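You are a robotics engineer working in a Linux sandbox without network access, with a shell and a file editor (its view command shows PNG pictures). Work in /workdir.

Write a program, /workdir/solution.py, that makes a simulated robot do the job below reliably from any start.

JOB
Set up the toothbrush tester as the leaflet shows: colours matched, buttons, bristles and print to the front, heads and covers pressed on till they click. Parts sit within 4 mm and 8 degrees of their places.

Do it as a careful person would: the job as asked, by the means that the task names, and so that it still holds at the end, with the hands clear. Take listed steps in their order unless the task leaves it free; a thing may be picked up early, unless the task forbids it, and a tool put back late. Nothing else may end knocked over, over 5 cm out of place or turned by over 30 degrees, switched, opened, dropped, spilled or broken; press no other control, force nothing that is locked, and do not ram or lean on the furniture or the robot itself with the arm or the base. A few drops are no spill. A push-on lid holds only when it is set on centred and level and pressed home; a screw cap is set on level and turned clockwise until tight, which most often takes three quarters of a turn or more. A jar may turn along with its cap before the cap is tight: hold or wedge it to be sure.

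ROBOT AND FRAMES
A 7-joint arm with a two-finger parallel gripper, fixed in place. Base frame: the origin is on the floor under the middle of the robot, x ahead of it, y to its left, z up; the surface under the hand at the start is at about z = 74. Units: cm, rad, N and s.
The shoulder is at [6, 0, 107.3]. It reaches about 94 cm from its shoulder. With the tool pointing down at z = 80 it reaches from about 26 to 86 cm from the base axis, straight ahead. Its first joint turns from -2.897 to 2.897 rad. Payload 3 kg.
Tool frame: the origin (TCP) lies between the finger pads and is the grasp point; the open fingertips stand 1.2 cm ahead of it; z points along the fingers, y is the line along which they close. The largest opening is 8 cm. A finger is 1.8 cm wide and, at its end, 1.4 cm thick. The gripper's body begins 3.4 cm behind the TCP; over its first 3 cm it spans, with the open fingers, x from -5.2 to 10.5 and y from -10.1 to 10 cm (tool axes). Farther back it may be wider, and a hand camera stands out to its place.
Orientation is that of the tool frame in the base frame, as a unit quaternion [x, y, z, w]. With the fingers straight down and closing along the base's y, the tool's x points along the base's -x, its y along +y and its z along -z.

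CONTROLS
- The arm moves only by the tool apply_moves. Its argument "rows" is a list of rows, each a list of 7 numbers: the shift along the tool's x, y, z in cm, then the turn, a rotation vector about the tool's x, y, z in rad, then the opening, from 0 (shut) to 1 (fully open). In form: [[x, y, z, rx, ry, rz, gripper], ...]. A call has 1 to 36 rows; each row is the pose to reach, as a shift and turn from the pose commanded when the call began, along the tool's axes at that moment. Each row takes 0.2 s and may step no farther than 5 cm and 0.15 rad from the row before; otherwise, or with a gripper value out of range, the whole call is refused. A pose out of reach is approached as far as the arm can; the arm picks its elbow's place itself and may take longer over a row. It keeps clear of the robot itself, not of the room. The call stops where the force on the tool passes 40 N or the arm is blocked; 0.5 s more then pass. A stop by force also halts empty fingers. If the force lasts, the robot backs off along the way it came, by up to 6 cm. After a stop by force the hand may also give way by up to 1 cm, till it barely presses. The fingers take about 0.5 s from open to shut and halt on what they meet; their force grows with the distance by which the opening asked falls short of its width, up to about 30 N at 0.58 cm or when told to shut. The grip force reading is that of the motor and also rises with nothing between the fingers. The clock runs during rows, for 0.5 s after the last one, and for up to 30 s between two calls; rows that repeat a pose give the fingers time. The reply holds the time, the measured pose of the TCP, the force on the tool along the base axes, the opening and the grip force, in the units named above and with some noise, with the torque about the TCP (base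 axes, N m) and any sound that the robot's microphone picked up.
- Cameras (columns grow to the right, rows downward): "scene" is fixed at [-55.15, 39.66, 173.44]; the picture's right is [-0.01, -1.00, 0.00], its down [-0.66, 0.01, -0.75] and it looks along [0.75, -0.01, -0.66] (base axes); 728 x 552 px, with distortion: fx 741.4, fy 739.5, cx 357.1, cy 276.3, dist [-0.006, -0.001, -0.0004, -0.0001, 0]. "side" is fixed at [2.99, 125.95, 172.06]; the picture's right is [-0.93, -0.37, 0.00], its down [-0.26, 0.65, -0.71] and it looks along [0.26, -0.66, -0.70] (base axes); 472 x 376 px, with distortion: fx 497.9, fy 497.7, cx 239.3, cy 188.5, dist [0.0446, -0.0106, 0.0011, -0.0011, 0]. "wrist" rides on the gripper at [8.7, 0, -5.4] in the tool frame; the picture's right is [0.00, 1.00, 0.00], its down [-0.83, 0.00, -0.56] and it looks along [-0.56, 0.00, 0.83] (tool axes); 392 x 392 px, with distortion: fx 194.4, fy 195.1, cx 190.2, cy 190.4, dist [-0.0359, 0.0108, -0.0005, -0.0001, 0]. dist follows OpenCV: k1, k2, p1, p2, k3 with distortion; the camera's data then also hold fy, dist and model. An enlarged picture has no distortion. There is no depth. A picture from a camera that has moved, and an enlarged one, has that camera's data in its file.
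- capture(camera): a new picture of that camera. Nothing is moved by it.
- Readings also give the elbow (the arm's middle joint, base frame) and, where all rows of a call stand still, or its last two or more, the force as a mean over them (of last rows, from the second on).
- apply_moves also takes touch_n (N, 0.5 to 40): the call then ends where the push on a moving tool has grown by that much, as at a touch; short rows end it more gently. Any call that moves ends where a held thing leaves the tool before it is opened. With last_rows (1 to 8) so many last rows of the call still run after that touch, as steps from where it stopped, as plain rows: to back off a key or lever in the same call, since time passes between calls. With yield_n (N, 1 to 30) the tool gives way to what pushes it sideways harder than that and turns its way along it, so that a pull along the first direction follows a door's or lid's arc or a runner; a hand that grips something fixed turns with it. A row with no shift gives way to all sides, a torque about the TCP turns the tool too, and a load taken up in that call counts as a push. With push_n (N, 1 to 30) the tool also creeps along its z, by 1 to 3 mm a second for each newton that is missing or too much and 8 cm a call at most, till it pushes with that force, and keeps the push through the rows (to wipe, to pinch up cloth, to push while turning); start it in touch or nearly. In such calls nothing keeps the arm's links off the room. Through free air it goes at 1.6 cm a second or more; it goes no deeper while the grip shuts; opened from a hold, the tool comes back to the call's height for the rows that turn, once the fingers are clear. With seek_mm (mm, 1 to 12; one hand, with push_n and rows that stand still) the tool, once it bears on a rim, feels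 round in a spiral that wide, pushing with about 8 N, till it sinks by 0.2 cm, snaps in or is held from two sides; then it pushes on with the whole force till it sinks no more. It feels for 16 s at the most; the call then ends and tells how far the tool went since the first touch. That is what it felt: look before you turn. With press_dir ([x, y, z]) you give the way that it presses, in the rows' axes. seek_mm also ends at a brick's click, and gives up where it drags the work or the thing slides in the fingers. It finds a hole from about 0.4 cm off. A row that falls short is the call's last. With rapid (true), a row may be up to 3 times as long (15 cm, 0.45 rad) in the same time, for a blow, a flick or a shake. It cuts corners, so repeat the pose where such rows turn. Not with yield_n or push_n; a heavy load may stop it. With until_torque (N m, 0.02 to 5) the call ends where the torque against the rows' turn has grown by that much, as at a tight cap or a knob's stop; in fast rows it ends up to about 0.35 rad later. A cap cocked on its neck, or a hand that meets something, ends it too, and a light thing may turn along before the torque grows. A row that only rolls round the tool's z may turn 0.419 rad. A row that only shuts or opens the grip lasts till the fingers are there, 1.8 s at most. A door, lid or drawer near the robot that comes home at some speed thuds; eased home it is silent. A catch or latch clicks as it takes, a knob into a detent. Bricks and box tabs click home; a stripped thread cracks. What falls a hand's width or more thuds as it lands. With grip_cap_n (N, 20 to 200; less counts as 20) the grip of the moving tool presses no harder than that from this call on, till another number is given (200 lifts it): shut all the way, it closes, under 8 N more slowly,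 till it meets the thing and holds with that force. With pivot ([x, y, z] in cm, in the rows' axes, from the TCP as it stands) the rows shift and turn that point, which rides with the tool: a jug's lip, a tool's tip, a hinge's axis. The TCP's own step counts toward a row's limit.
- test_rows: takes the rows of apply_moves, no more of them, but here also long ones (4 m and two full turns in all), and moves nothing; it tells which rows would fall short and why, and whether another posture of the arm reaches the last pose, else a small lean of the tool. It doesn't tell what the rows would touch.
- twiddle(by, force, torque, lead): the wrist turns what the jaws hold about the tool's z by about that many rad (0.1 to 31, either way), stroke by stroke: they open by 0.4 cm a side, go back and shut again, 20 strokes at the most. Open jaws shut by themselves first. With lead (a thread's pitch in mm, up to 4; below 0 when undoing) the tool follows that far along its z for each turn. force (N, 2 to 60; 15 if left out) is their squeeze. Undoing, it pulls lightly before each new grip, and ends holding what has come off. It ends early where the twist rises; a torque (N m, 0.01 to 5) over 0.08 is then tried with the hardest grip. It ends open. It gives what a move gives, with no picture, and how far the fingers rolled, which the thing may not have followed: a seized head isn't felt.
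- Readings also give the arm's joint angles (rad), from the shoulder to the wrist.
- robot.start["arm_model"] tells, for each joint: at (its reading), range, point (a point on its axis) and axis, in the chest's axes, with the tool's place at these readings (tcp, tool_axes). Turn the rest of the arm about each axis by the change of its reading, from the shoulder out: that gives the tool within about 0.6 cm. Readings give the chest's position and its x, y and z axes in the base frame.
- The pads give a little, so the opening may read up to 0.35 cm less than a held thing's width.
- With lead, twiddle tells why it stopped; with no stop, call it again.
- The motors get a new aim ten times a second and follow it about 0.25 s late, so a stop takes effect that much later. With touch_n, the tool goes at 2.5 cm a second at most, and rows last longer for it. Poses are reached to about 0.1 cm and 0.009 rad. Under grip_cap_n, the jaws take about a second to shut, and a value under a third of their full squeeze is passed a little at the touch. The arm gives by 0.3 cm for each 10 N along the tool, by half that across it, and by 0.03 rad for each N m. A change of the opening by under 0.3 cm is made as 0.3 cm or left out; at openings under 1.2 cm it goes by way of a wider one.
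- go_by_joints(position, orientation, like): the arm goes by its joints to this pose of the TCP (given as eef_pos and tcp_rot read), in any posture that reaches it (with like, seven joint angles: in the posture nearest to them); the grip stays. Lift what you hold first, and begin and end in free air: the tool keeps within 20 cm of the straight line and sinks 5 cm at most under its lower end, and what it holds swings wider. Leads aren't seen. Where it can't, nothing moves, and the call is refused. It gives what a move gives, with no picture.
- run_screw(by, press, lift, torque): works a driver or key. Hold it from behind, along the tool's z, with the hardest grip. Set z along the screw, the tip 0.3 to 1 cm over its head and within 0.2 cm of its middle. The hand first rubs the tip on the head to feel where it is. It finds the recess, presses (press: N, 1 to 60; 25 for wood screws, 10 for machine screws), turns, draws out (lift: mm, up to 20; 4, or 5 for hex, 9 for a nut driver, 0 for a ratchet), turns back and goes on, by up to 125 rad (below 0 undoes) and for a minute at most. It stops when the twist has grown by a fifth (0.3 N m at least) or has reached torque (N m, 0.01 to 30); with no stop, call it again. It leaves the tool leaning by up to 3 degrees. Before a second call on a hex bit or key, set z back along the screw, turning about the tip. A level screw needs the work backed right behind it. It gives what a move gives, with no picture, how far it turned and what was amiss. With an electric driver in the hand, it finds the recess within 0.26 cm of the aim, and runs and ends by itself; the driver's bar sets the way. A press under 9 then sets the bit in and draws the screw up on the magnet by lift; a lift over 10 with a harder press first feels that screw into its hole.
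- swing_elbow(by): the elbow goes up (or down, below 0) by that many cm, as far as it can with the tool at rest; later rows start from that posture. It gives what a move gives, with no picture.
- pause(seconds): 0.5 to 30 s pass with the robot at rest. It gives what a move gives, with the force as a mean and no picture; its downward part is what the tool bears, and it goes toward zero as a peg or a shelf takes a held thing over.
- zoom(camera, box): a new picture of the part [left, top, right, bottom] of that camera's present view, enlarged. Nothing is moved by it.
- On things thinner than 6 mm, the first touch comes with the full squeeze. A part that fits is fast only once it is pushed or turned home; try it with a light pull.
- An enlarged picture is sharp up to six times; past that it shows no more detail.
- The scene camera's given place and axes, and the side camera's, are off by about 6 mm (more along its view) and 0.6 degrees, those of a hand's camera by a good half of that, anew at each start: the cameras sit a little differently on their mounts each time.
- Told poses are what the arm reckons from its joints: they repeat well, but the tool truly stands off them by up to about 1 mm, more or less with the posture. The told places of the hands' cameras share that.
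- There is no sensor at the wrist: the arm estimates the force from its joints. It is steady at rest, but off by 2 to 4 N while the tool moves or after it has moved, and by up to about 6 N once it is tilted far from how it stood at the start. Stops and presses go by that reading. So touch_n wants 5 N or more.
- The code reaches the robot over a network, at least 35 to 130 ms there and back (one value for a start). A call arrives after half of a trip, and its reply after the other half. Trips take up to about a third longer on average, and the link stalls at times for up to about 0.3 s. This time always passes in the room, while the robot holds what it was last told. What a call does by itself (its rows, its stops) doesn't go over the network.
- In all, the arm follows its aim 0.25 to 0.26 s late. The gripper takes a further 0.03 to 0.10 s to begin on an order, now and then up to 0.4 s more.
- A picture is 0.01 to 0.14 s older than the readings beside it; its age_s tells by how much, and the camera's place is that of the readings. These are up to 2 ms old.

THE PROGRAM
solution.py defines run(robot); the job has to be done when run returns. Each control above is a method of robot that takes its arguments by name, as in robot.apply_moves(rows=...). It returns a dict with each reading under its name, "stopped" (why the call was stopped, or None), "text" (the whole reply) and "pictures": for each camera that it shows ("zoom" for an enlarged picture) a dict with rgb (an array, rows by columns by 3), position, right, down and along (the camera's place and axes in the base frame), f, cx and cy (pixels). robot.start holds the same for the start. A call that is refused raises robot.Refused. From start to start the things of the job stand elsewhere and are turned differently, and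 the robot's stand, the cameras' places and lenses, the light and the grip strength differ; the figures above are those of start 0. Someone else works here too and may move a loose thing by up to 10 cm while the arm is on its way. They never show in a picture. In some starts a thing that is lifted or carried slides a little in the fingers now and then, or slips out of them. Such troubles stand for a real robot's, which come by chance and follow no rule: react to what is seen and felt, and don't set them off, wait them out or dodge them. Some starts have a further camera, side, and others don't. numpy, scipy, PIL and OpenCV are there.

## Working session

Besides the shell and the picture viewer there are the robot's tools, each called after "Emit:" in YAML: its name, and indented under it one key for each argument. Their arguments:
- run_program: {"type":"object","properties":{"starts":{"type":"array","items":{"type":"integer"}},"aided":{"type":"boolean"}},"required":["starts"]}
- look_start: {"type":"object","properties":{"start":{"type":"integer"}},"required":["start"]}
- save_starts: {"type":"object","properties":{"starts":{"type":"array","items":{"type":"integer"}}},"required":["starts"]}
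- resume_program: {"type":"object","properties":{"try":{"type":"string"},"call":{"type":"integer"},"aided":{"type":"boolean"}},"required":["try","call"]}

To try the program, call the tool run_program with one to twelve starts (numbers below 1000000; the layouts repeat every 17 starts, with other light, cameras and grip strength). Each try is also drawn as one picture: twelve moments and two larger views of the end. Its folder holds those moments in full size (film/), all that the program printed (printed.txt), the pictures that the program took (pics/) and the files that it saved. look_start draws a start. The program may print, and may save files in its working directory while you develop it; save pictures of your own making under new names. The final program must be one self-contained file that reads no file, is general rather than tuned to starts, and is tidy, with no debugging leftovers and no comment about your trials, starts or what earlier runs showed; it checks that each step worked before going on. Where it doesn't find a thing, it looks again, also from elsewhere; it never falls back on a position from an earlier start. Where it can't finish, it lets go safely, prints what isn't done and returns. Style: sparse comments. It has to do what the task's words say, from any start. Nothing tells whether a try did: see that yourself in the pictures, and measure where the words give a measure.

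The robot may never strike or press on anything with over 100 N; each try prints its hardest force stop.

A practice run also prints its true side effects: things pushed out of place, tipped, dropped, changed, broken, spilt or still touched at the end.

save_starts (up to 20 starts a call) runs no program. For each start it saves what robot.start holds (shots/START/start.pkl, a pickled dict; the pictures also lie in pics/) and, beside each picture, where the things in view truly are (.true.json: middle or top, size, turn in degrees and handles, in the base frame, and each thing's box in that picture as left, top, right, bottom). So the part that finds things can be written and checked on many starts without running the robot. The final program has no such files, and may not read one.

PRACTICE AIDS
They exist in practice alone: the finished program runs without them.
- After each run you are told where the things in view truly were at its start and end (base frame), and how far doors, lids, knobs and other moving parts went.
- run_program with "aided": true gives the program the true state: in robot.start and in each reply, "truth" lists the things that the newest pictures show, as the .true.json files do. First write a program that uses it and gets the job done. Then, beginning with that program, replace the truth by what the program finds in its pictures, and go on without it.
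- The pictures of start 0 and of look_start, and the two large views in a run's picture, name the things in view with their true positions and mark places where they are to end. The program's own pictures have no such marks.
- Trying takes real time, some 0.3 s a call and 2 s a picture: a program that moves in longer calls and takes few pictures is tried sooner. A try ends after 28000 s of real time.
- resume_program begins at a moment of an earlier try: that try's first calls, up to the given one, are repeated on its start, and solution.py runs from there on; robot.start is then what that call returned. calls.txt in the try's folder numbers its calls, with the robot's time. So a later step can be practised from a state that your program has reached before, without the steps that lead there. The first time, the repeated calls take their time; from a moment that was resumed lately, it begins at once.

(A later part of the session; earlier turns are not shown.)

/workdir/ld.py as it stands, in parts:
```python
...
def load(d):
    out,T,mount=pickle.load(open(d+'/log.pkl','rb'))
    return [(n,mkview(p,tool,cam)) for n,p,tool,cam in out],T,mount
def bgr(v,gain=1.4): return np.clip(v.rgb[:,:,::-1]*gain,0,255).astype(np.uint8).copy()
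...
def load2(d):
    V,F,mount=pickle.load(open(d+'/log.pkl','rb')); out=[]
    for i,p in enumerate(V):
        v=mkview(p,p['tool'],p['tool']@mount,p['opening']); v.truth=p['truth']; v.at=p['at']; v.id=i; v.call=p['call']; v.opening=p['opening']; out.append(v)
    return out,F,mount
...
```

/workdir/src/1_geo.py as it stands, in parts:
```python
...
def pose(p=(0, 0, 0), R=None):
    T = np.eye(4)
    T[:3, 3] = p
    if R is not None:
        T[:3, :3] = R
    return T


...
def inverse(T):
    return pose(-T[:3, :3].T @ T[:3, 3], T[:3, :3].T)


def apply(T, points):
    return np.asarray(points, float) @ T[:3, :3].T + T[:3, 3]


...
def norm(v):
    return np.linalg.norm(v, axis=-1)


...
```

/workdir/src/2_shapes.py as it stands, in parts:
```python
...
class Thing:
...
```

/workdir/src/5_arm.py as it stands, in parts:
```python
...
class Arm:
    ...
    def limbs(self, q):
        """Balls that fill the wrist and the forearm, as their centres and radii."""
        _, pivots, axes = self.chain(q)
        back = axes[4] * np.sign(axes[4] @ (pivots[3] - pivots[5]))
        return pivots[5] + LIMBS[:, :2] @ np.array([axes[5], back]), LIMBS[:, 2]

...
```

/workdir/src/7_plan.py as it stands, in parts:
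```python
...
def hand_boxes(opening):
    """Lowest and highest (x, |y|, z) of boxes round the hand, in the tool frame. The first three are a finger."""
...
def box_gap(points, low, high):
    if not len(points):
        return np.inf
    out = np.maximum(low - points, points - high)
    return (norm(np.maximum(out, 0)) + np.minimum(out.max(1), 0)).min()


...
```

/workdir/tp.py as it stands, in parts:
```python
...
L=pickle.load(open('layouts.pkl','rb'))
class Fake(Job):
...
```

```bash
cd /workdir; grep -n -A14 "^TAKE black cover" runs/023_start201/out.txt | sed -n 14,50p | cut -c1-170; echo; grep -n -B32 -A3 "did not go on" runs/023_start210/out.txt | cut -c1-190; echo; grep -n -A3 "^DRAG" runs/023_start215/out.txt | cut -c1-190; grep -n "40 N\|passed" runs/023_start215/out.txt | cut -c1-220
```

```text
189-  sight black cover True err [ 0.01  0.06 -0.01] yaw -0.1 tilt 90.3/90 share 0.97 v125
190-  limbs gap 2.1 dev 0.0 q [-1.3   0.4  -0.01  2.53  1.61  0.22 -2.48]
191-  grasp [0.   0.82 1.49] yaw -90 lean 1.27 opening 1.85 share 0.97 v125
192-  held True op 1.85 slip [-0.04  0.   -0.05] [-0.35 11.64  0.36] err [-0.11  0.03 -0.07] yaw -4.5 tilt 78.7/90 share 0.92 v126
193-MOUNT black cover call 466 t 783.9
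194-  held True op 1.85 slip [-0.05  0.02 -0.04] [-0.45 11.63  0.4 ] err [-0.05  0.12  0.08] yaw 0.7 tilt 0.3/11 share 0.85 v127
195-  sight black head False err [-0.05  0.08 -0.04] yaw -0.0 tilt 0.7/0 share 0.00 v128
196-  sight black head False err [ 0.02  0.03 -0.11] yaw 0.1 tilt 0.0/0 share 0.00 v129
197-  CONFIRMED black head err [-0.    0.08 -0.07] yaw 0.2 tilt 0.3/0 share 0.89 v132
198-the black head was not seen where it was
199-SURVEY call 483
200-  stock  share 1.00 v137
201-  held True op 1.85 slip [-0.05  0.02 -0.04] [-0.47 11.63  0.4 ] err [-0.06  0.07 -0.06] yaw 1.7 tilt 50.0/61 share 0.87 v138
--
223:TAKE black cover call 581 t 997.7
224-  examined err [-0.03  0.07  0.04] yaw 0.2 tilt 90.9/90 up [-0.01  1.   -0.01] uv [-38.4  -9.7   1. ] share 0.97 v166
225-  sight black cover True err [-0.05  0.08  0.04] yaw 0.4 tilt 90.9/90 share 0.99 v167
226-  limbs gap 21.6 dev 20.8 q [-0.09  0.5   0.04  2.35  2.06  0.   -2.12]
227-  grasp [-0.    0.83  1.42] yaw -90 lean 1.29 opening 1.85 share 0.99 v167
228-  held True op 1.85 slip [0.01 0.03 0.03] [-0.03  0.04 -0.01] err [-0.1  -0.01 -0.  ] yaw -2.9 tilt 90.8/90 share 1.00 v168
229-MOUNT black cover call 601 t 1042.9
230-  held True op 1.85 slip [0.01 0.03 0.04] [-0.03  0.06 -0.02] err [ 0.03  0.04 -0.03] yaw -0.4 tilt 0.2/1 share 0.94 v169
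231-  sight black head True err [ 0.03  0.09 -0.12] yaw 0.3 tilt 0.2/0 share 0.75 v170
232-  held True op 1.85 slip [0.   0.03 0.04] [-0.05  0.08 -0.01] err [ 0.    0.08 -0.05] yaw -0.3 tilt 0.4/1 share 0.89 v171
233-  sight black head True err [ 0.01  0.05 -0.12] yaw -0.5 tilt 0.2/0 share 0.89 v172
234-   [614] {'touch_n': 11} uv [ 7.8 -0.5 24.2] F [1.5, -2.1, 3.0] op 1.85 in row 22: TOUCH 
235-   [618] {} uv [ 7.8 -0.5 24.1] F [1.9, -1.8, 20.2] op 1.85  snap
236-  push True F [ 1.9 -1.8 20.2] short 0.06 
237-  sight black cover True err [-0.04  0.11 -0.03] yaw -0.4 tilt 0.7/0 share 0.94 v173

140-TAKE teal cover call 309 t 483.5
141-  examined err [-0.   -0.09  0.02] yaw -0.6 tilt 89.9/90 up [0.01 1.   0.  ] uv [-8.4 -9.1  1. ] share 0.90 v96
142-  sight teal cover True err [ 0.   -0.12  0.02] yaw -0.4 tilt 89.9/90 share 0.91 v97
143-  grasp [-0.    0.84  1.01] yaw 90 lean 1.57 opening 1.84 share 0.91 v97
144-  held True op 1.84 slip [-0.02  0.    0.02] [ 0.19 -0.01 -0.11] err [-0.04 -0.05 -0.08] yaw -42.1 tilt 89.9/90 share 0.94 v98
145-SET_DOWN teal cover call 327 t 526.1
146-  held True op 1.84 slip [-0.03  0.    0.02] [ 0.26  0.19 -0.14] err [ 0.04 -0.09 -0.03] yaw 43.7 tilt 90.1/90 share 0.95 v99
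147-   [332] {'touch_n': 7} uv [-32.9 -18.    1.8] F [-1.2, 0.1, -0.2] op 1.84 in row 17: TOUCH 
148-TAKE teal cover call 335 t 544.2
149-  examined err [ 0.04 -0.14  0.06] yaw 0.1 tilt 89.5/90 up [-0.01  1.    0.01] uv [-33. -18.   1.] share 0.82 v102
150-  sight teal cover True err [ 0.04 -0.14  0.06] yaw -0.1 tilt 89.5/90 share 0.96 v103
151-  grasp [0.   0.85 1.58] yaw 90 lean 0.81 opening 1.86 share 0.96 v103
152-  held True op 1.86 slip [-0.15  0.02  0.08] [-0.19 -4.09  0.32] err [ 0.05  0.03 -0.16] yaw -11.3 tilt 85.5/90 share 0.85 v104
153-MOUNT teal cover call 353 t 576.1
154-  held True op 1.86 slip [-0.17  0.01  0.09] [ 0.02  0.78 -0.01] err [-0.07 -0.12 -0.04] yaw 0.1 tilt 4.9/5 share 0.96 v105
155-  sight teal head True err [ 0.09  0.   -0.08] yaw -0.5 tilt 0.6/0 share 0.85 v106
156-  held True op 1.86 slip [-0.17  0.    0.09] [ 0.09  0.63 -0.08] err [-0.09 -0.1  -0.08] yaw -0.3 tilt 0.3/0 share 0.96 v107
157-  sight teal head True err [ 0.15  0.06 -0.09] yaw -0.7 tilt 0.7/0 share 0.95 v108
158-   [366] {'touch_n': 11} uv [-7.8 -0.2 25.9] F [0.5, -0.5, 2.0] op 1.86 in row 9: TOUCH 
159-  held True op 1.86 slip [-0.15  0.01  0.08] [ 0.09  0.64 -0.09] err [-0.09 -0.13 -0.12] yaw -0.0 tilt 0.1/0 share 0.97 v109
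160-  held True op 1.86 slip [-0.14  0.01  0.06] [ 0.13  0.45 -0.11] err [-0.1  -0.04 -0.01] yaw 0.1 tilt 0.0/0 share 0.94 v110
161-  sight teal head True err [ 0.13  0.08 -0.1 ] yaw -0.7 tilt 0.7/0 share 0.94 v111
162-   [373] {'touch_n': 11} uv [-7.9 -0.2 25.9] F [0.0, -1.0, 1.4] op 1.86 in row 9: TOUCH 
163-  held True op 1.86 slip [-0.12  0.01  0.05] [ 0.13  0.43 -0.11] err [-0.03 -0.05 -0.12] yaw -0.4 tilt 0.2/0 share 0.92 v112
164-  held True op 1.86 slip [-0.12  0.01  0.05] [ 0.14  0.28 -0.11] err [ 0.01 -0.06 -0.05] yaw -0.6 tilt 0.2/0 share 0.94 v113
165-  sight teal head True err [ 0.16  0.06 -0.11] yaw 0.5 tilt 0.7/0 share 0.96 v114
166-   [381] {'touch_n': 11} uv [-7.9 -0.2 25.9] F [0.9, -0.2, 0.1] op 1.86 in row 9: TOUCH 
167-  held True op 1.86 slip [-0.1   0.01  0.04] [ 0.11  0.2  -0.1 ] err [ 0.02 -0.04 -0.13] yaw -0.6 tilt 0.2/0 share 0.90 v115
168-  held True op 1.86 slip [-0.1   0.01  0.04] [ 0.11  0.07 -0.1 ] err [-0.07 -0.05 -0.07] yaw -0.4 tilt 0.2/0 share 0.93 v116
169-  sight teal head True err [ 0.12  0.04 -0.12] yaw 0.3 tilt 0.6/0 share 0.95 v117
170-   [389] {'touch_n': 11} uv [-7.8 -0.3 25.9] F [0.0, -1.2, 0.0] op 1.86 in row 9: TOUCH 
171-  held True op 1.86 slip [-0.1   0.01  0.04] [ 0.09  0.03 -0.1 ] err [-0.02  0.   -0.11] yaw 0.1 tilt 0.2/0 share 0.90 v118
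172:the teal cover did not go on
173-SURVEY call 392
174-   [400] {} uv [-19.   -2.6  35.6] F [-1.5, -3.0, 0.2] op 0.0 in row 7: the held thing left the tool thud
175-the teal cover slipped out

217:DRAG black cover call 537 t 964.3
218-   !! black head cover [55.1, 30.8, 74.9] 6.0 -> [51.9, 27.6, 74.9] 167.0 tilt 90 uv [17.2 -0.3  0.8]
219-  examined err [ 0.09 -0.02  0.07] yaw 0.2 tilt 90.8/90 up [-0.    1.   -0.01] uv [17.2 -0.3  0.9] share 0.95 v147
220-FREE black cover call 553 t 1011.6
221:DRAG black cover call 553 t 1011.6
222-   [560] {'push_n': 8} uv [17.1 -0.4  3.4] F [-0.2, -2.8, 0.6] op 0.0 in row 2: the force on the tool passed its limit at 40 N (the readings are from after the stop) 
223-  examined err [0.03 0.03 0.05] yaw 0.5 tilt 90.7/90 up [-0.01  1.   -0.01] uv [17.2 -0.   0.9] share 0.94 v150
224-FREE black cover call 571 t 1073.0
225:DRAG black cover call 571 t 1073.0
226-   [577] {'push_n': 8} uv [17.2 -0.2  3.4] F [0.2, -3.8, 1.7] op 0.0 in row 2: the force on the tool passed its limit at 40 N (the readings are from after the stop) 
227-  examined err [ 0.13  0.08 -0.08] yaw -0.0 tilt 90.6/90 up [-0.02  1.   -0.01] uv [17.3  0.1  0.8] share 0.83 v153
228-FREE black cover call 589 t 1133.6
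229:DRAG black cover call 589 t 1133.6
230-   [594] {} uv [17.1 -0.2  3.4] F [-1.9, -2.6, 2.1] op 0.0 in row 6: the force on the tool passed its limit at 40 N (the readings are from after the stop) 
231-   !! black head cover [52.1, 27.7, 74.9] 135.0 -> [50.8, 26.1, 74.9] -103.0 tilt 90 uv [17.5 -2.1  0.8]
232-   [595] {'push_n': 8} uv [17.2 -2.3  3.4] F [-1.1, -3.6, 1.7] op 0.0 in row 10: the force on the tool passed its limit at 40 N (the readings are from after the stop) 
--
235:DRAG black cover call 606 t 1192.2
236-   !! black head cover [50.8, 26.2, 74.9] 123.0 -> [47.8, 23.1, 75.0] -148.0 tilt 90 uv [17.5 -6.4  0.9]
237-  examined err [ 0.07 -0.02  0.06] yaw 0.2 tilt 90.8/90 up [ 0.01  1.   -0.01] uv [17.5 -6.3  0.9] share 0.92 v159
238-the hand does not get at the black cover
222:   [560] {'push_n': 8} uv [17.1 -0.4  3.4] F [-0.2, -2.8, 0.6] op 0.0 in row 2: the force on the tool passed its limit at 40 N (the readings are from after the stop) 
226:   [577] {'push_n': 8} uv [17.2 -0.2  3.4] F [0.2, -3.8, 1.7] op 0.0 in row 2: the force on the tool passed its limit at 40 N (the readings are from after the stop) 
230:   [594] {} uv [17.1 -0.2  3.4] F [-1.9, -2.6, 2.1] op 0.0 in row 6: the force on the tool passed its limit at 40 N (the readings are from after the stop) 
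232:   [595] {'push_n': 8} uv [17.2 -2.3  3.4] F [-1.1, -3.6, 1.7] op 0.0 in row 10: the force on the tool passed its limit at 40 N (the readings are from after the stop) 
```

```bash
cd /workdir; cat > t.py <<'E'
from tp import *
V,F,m=load2('runs/023_start215'); f=[f for f in F if f['views']==[145,146,147]][-1]
j=Fake(11); things=[Thing(k,i,T) for k,i,T in f['others']]; P=[t.T for t in things if t.kind=='plinth'][0]; I=inverse(P)
for n,q,p,r in pickle.load(open('runs/023_start215/q.pkl','rb')):
    if n in (543,544,559,560,577,594,595,612,613):
        T=pose(p,Rotation.from_quat(r).as_matrix()); L=I@T; c,rad=j.arm.limbs(np.array(q))
        print(n,L[:3,3].round(1),'z',L[:3,2].round(2),'x',L[:3,0].round(2),'q',q)
        for t in things:
            S=apply(t.T,t.shape.skin); loc=apply(inverse(T),S); fo=np.c_[loc[:,0],abs(loc[:,1]),loc[:,2]]
            g=[box_gap(fo,*b) for b in hand_boxes(0)]; l=(cdist(c,S).min(1)-rad)
            if min(g)<1.5 or l.min()<3: print('     ',t.name,np.round(g,1),l.round(1),loc[np.argmin(norm(np.maximum(np.maximum(hand_boxes(0)[np.argmin(g)][0]-fo,fo-hand_boxes(0)[np.argmin(g)][1]),0)))].round(1))
cv2.imwrite('v/a.png',np.hstack([bgr(V[i]) for i in (145,146,147)]))
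E
python t.py; ls runs/023_start215/film
```

```text
543 [17.2 -0.   3.4] z [-0.45  0.41 -0.79] x [-0.58  0.54  0.61] q [0.414, 0.536, 0.052, 2.211, 1.412, 0.571, 0.688]
544 [17.1 -0.2  9.1] z [-0.45  0.41 -0.8 ] x [-0.58  0.54  0.6 ] q [0.428, 0.382, 0.031, 2.283, 1.297, 0.602, 0.833]
559 [17.2 -0.3  3.4] z [-0.58 -0.17 -0.79] x [-0.76 -0.22  0.61] q [0.377, 0.681, 0.023, 1.901, 0.553, 1.073, 0.503]
      head holder [3.2 3.  3.3 2.8 0.8 6.4] [17.2 17.9 19.5 27.6 32.8 35.1 37.2 44. ] [-6.1 -0.8 -3.6]
      card [11.4 10.4  9.4  0.7  8.5  4.1] [13.5 11.5 10.3 18.9 24.9 28.8 32.9 39.6] [ -3.4  11.  -10.8]
560 [17.1 -0.4  3.4] z [-0.58 -0.17 -0.79] x [-0.76 -0.22  0.61] q [0.375, 0.675, 0.024, 1.908, 0.555, 1.072, 0.501]
      head holder [3.3 3.1 3.3 2.9 0.9 6.4] [17.3 18.  19.6 27.8 33.  35.2 37.4 44.2] [-6.2 -0.7 -3.7]
      card [11.5 10.6  9.5  0.9  8.6  4.2] [13.7 11.7 10.5 19.1 25.1 29.  33.1 39.8] [ -3.5  11.2 -10.8]
577 [17.2 -0.2  3.4] z [-0.58 -0.17 -0.8 ] x [-0.76 -0.22  0.61] q [0.368, 0.679, 0.033, 1.904, 0.552, 1.066, 0.51]
      head holder [3.2 3.  3.3 2.8 0.8 6.4] [17.2 17.9 19.5 27.7 32.9 35.1 37.2 44.1] [-6.1 -0.8 -3.6]
      card [11.3 10.4  9.3  0.7  8.5  4.1] [13.6 11.6 10.4 19.  25.  28.9 33.  39.7] [ -3.4  11.  -10.7]
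594 [17.1 -0.2  3.4] z [-0.59 -0.17 -0.79] x [-0.76 -0.22  0.61] q [0.384, 0.682, 0.016, 1.897, 0.564, 1.079, 0.503]
      head holder [3.3 3.1 3.3 2.8 0.8 6.3] [17.2 17.9 19.6 27.7 32.9 35.1 37.2 44. ] [-6.1 -0.9 -3.7]
      poster holder [8.3 7.4 6.7 1.5 6.2 6.5] [20.3 19.7 19.8 28.3 34.1 37.4 40.7 47.5] [-4.2  9.7 -2.2]
      card [11.3 10.3  9.3  0.7  8.4  4. ] [13.5 11.4 10.3 18.9 24.9 28.8 32.8 39.6] [ -3.4  11.  -10.8]
595 [17.2 -2.3  3.4] z [-0.59 -0.17 -0.79] x [-0.76 -0.22  0.61] q [0.374, 0.642, 0.012, 1.972, 0.569, 1.054, 0.475]
      head holder [3.6 3.5 3.5 2.9 1.2 6.5] [17.6 18.1 19.4 27.8 33.2 35.7 38.1 45. ] [-6.5  1.2 -4. ]
612 [17.5 -6.8  3.1] z [ 0.  0. -1.] x [-0.86 -0.51 -0.01] q [0.574, 0.424, -0.058, 2.454, 0.08, 0.258, 0.698]
      black handle [8.2 7.4 6.7 0.9 6.1 3. ] [10.9  8.3  6.9 13.6 18.9 22.6 26.6 32.9] [ 4.2  9.8 -8.1]
613 [17.4 -7.   8.7] z [ 0. -0. -1.] x [-0.86 -0.51 -0.  ] q [0.597, 0.258, -0.087, 2.491, 0.045, 0.393, 0.724]
      black handle [8.2 7.4 6.7 0.8 6.2 4.2] [13.8 11.4 10.2 18.3 24.1 27.9 31.9 38.5] [ 4.1  9.9 -3.3]
      black head [11.7 10.6  9.1  1.4  6.8  3.3] [10.6  8.   6.6 14.  19.6 23.3 27.3 33.8] [  4.7   9.9 -10.8]
00_0s.png
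01_52s.png
02_116s.png
03_174s.png
04_269s.png
05_415s.png
06_645s.png
07_839s.png
08_1041s.png
09_1217s.png
10_1499s.png
11_1802s.png
```

View /workdir/v/a.png

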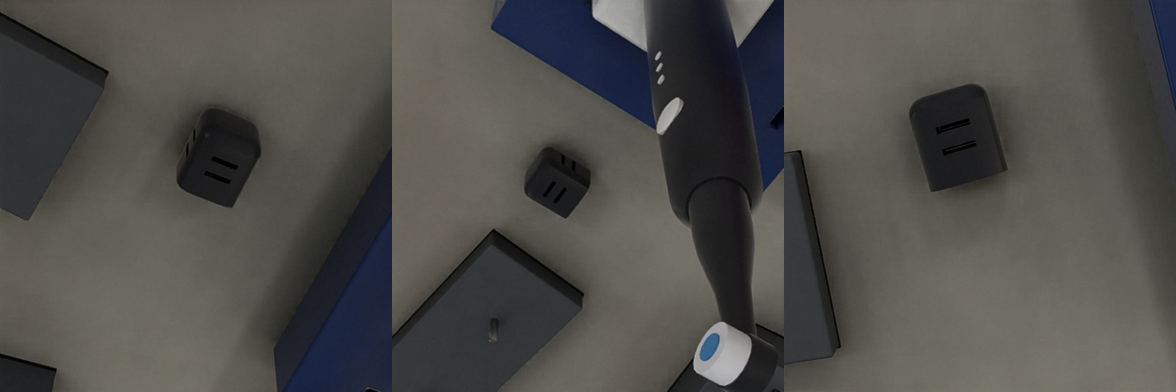

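```bash
cd /workdir; ls; wc -l src/*; cat mk.sh; cat src/1_*.py src/2_*.py
```

```text
cal0.py
cal1.py
cal2.py
col.py
dev.py
ed.py
exp.py
expc.py
layouts.pkl
ld.py
lg.sh
lib0.py
m0.npy
meas.py
meas2.py
mk.sh
mont.py
pics
ref.py
runs
sf.py
shots
showlog.py
solution.py
src
src_old1
src_old2
src_old3
src_old4
start0
t.py
t2.py
tc.py
th.py
tm.py
tp.py
tpa.sh
ts.py
v
x1.py
x2.py
x3.py
x4.py
x5.py
xd.py
xd1.py
  121 src/1_geo.py
  119 src/2_shapes.py
  202 src/3_see.py
  265 src/4_find.py
  146 src/5_arm.py
   65 src/6_eye.py
  283 src/7_plan.py
  538 src/8_job.py
 1739 total
cd /workdir; cat src/*.py dev.py $1 > solution.py; python -m pyflakes solution.py 2>/dev/null | grep -v "redefinition\|imported but"; python -c "import ast;ast.parse(open('/workdir/solution.py').read())"
"""Sets up the toothbrush tester as its leaflet shows: cradles, handles, heads, covers, back card.

Lengths are in cm and poses are 4x4 matrices. A thing's origin is the middle of its foot, with z up and its
front towards -y.
"""
from dataclasses import dataclass, replace
from functools import cache, lru_cache

import cv2
import numpy as np
from scipy import optimize
from scipy.spatial import ConvexHull
from scipy.spatial.distance import cdist
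from scipy.spatial.transform import Rotation

X, Y, Z = np.eye(3)
TABLE = 74.0
COLOURS = ("teal", "pink", "black")


class Trouble(Exception):
    """A step did not work."""


# ---------------------------------------------------------------- geometry

def pose(p=(0, 0, 0), R=None):
    T = np.eye(4)
    T[:3, 3] = p
    if R is not None:
        T[:3, :3] = R
    return T


def turn(w):
    return cv2.Rodrigues(np.asarray(w, float))[0]


def rotvec(R):
    return Rotation.from_matrix(R[:3, :3]).as_rotvec()


def standing(x, y, z, yaw):
    return pose((x, y, z), turn(yaw * Z))


def shifted(T, d):
    return pose(T[:3, 3] + d, T[:3, :3])


def inverse(T):
    return pose(-T[:3, :3].T @ T[:3, 3], T[:3, :3].T)


def apply(T, points):
    return np.asarray(points, float) @ T[:3, :3].T + T[:3, 3]


def yaw_of(T):
    return np.arctan2(T[1, 0], T[0, 0])


def wrap(a, period=2 * np.pi):
    return (a + period / 2) % period - period / 2


def norm(v):
    return np.linalg.norm(v, axis=-1)


def unit(v):
    return v / norm(v)


def angle(a, b):
    return np.arccos(np.clip(unit(a) @ unit(b), -1, 1))


def down(yaw, tilt=0.0):
    """Tool axes with the camera's side towards yaw; a positive tilt swings the fingers towards that side."""
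    return turn(yaw * Z) @ np.diag([1.0, -1, -1]) @ turn(tilt * Y)


def lean_of(R):
    """How far the fingers lean from straight down, for one set of tool axes or many."""
    return np.arccos(np.clip(-R[..., 2, 2], -1, 1))


def twist_of(R):
    """The yaw that is left of tool axes once their lean is taken out."""
    return np.arctan2(R[..., 1, 0] + R[..., 0, 1], R[..., 0, 0] - R[..., 1, 1])


def swing_of(R):
    axis = np.cross(-Z, R[:3, 2])
    return axis / max(norm(axis), 1e-9) * lean_of(R)


def box(xs, ys, zs):
    return np.array([[x, y, z] for x in xs for y in ys for z in zs], float)


def slab(a, b, z0, z1):
    return box((-a, a), (-b, b), (z0, z1))


def rounded(a, b, r, z, n=5):
    t = np.linspace(0, np.pi / 2, n)
    quarter = np.c_[a - r + r * np.cos(t), b - r + r * np.sin(t), np.full(n, z)]
    return np.vstack([quarter * (i, j, 1) for i in (-1, 1) for j in (-1, 1)])


def lathe(*rings):
    t = np.linspace(0, 2 * np.pi, 32, endpoint=False)
    return np.vstack([np.c_[r * np.cos(t), r * np.sin(t), np.full(len(t), z)] for z, r in rings])


def disc(z, *rings):
    """Rings (y, radius) about a level axis that runs from front to back at height z."""
    return lathe(*rings)[:, [0, 2, 1]] + z * Z


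# ---------------------------------------------------------------- the things

@dataclass
class Shape:
    solids: list            # convex pieces as (vertices, ink); ink None is the thing's own colour
    marks: tuple = ()       # flat marks as (vertices, ink, outward normal)

    def __post_init__(self):
        self.vertices = np.vstack([v for v, _ in self.solids])
        self.skin = np.vstack([skin(v) for v, _ in self.solids])
        self.planes = [np.unique(ConvexHull(v).equations.round(4), axis=0) for v, _ in self.solids]


def skin(vertices, step=0.9):
    """Points all over the surface of a convex piece."""
    points = []
    for a, b, c in vertices[ConvexHull(vertices).simplices]:
        n = int(max(norm(a - b), norm(b - c), norm(c - a)) / step) + 1
        i, j = np.triu_indices(n + 1)
        points.append(a + np.outer(j / n, b - a) + np.outer(i / n, c - b))
    points = np.vstack(points)
    points = points[np.argsort(-norm(points - vertices.mean(0)))]
    return points[np.unique(np.round(points / (0.6 * step)), axis=0, return_index=True)[1]]


POCKETS = (-7.8, 0.0, 7.8)
SOCKETS = {"handle": (-6.2, 0, 6.2), "head": (-5.5, 0, 5.5)}
ROUND = ("handle", "head")
SHAPES = {
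    "plinth": Shape([(slab(12.49, 5.98, 0.3, 3), None)],
                    [(slab(10.05, 0.17, 2.93, 2.93) + (0, 4.6, 0), "black", Z)]
                    + [(slab(2.08, 2.48, 2.96, 2.96) + (u, -1.2, 0), "black", Z) for u in POCKETS]
                    + [(rounded(2.64, 0.76, 0.7, -6)[:, [0, 2, 1]] + (u, 0, 1.64), "white", -Y) for u in POCKETS]),
    "cradle": Shape([(np.vstack([rounded(2.0 - cut, 2.4 - cut, 0.22 - cut, z) for cut, z in
                                 ((0.1, 0), (0, 0.17), (0, 2.02), (0.09, 2.13), (0.2, 2.2))]), None),
                     (np.vstack([slab(0.5, 0.3, 2.2, 3.1), slab(0.4, 0.2, 3.1, 3.2)]), None)]),
    "handle": Shape([(lathe((0, 1.3), (0.2, 1.35), (6.7, 1.35), (12.4, 1.145), (13.0, 0.79)), None),
                     (lathe((13.0, 0.19), (14.66, 0.19), (14.8, 0.1)), "steel")],
                    [(disc(9.5, (-1.26, 0.52)), "white", -Y)]
                    + [(disc(z, (-1.37, 0.135)), "white", -Y) for z in (5.78, 6.58, 7.38)]),
    "head": Shape([(lathe((0, 0.72), (1.14, 0.72), (1.99, 0.66), (3.59, 0.4)), None),
                   (lathe((3.59, 0.4), (5.9, 0.28)), None),
                   (disc(6.3, (0.3, 0.61), (-0.3, 0.61)), None),
                   (disc(6.3, (-0.3, 0.56), (-0.89, 0.56)), "bristle")],
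                  [(disc(6.3, (-0.91, 0.31)), "sky", -Y)]),
    "cover": Shape([(np.vstack([rounded(half, half, r, z) for half, r, z in
                                ((0.95, 0.46, 0), (0.95, 0.46, 1.75), (0.86, 0.39, 1.95), (0.65, 0.28, 2.1))]), None)],
                   [(box((-0.4, 0.4), (-0.95,), (z - 0.075, z + 0.075)) @ side.T, "black", side @ -Y)
                    for side in (turn(k * np.pi / 2 * Z) for k in range(4)) for z in (0.8, 1.3)]
                   + [(slab(0.665, 0.665, 0.11, 0.11), "black", -Z)]),
    "card": Shape([(slab(10, 0.15, 0, 14), None)]),
    "handle holder": Shape([(slab(9.5, 3, 0, 3.4), None)]),
    "head holder": Shape([(slab(8.5, 2.5, 0, 1.2), None)]
                         + [(lathe((1.2, 0.18), (2.6, 0.18)) + u * X, "steel") for u in SOCKETS["head"]]),
    "poster holder": Shape([(slab(11.25, 3, 0, 2.6), None)]),
    "leaflet": Shape([(np.array([[x, y, z] for x in (-21, 21) for y, z in ((0, 0), (0.4, 0), (14.1, 26.5), (14.5, 26.3))]),
                       None)]),
}


def finger_pieces(opening):
    """The fingers' outline in the tool frame."""
    h = opening / 2
    pad = box((-0.95, 0.95), (h - 0.05, h + 1.45), (-1.1, 1.25))
    shank = np.vstack([box((-1.0, 1.0), (h + 0.5, h + 1.6), (-0.2,)), box((-1.3, 1.3), (h + 0.6, h + 2.9), (-3.6,))])
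    return [piece * (1, side, 1) for piece in (pad, shank) for side in (-1, 1)]


@dataclass(eq=False)
class Thing:
    kind: str
    ink: str
    T: np.ndarray = None
    base: "Thing" = None    # what it belongs on
    seat: tuple = None      # its place there
    done: bool = False
    clicked: bool = False
    fallen: bool = False    # it may lie any way up
    refuted: tuple = ()     # places where a close look did not find it
    shunned: tuple = ()     # grasps that came to nothing
    tries: int = 0
    shape: Shape = None

    def __post_init__(self):
        self.shape = self.shape or SHAPES[self.kind]

    @property
    def name(self):
        return f"{self.ink} {self.kind}" if self.ink in COLOURS else self.kind

    def points(self, T=None):
        return apply(self.T if T is None else T, self.shape.vertices)

    def middle(self, T=None):
        points = self.points(T)
        return (points.min(0) + points.max(0)) / 2

    @property
    def size(self):
        return np.ptp(self.shape.vertices, axis=0).max()

    def resting(self, R):
        """The pose with these axes in which the thing touches the table at the origin."""
        return pose((0, 0, TABLE - (self.shape.vertices @ R[2]).min()), R)

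    def pieces(self):
        return [apply(self.T, vertices) for vertices, _ in self.shape.solids]

    def hides(self, eye, points):
        """Which of the points lie behind this thing, seen from the eye."""
        eye, points = apply(inverse(self.T), eye), apply(inverse(self.T), points)
        hidden = np.zeros(len(points), bool)
        for planes in self.shape.planes:
            start, end = planes[:, :3] @ eye + planes[:, 3] - 0.12, points @ planes[:, :3].T + planes[:, 3] - 0.12
            t = start / np.where(abs(start - end) < 1e-9, 1e-9, start - end)
            enter, leave = np.where(start > 0, t, 0).max(1), np.where((start <= 0) & (end > 0), t, 1).min(1)
            hidden |= (enter < leave) & ~((start > 0) & (end > 0)).any(1)
        return hidden
```

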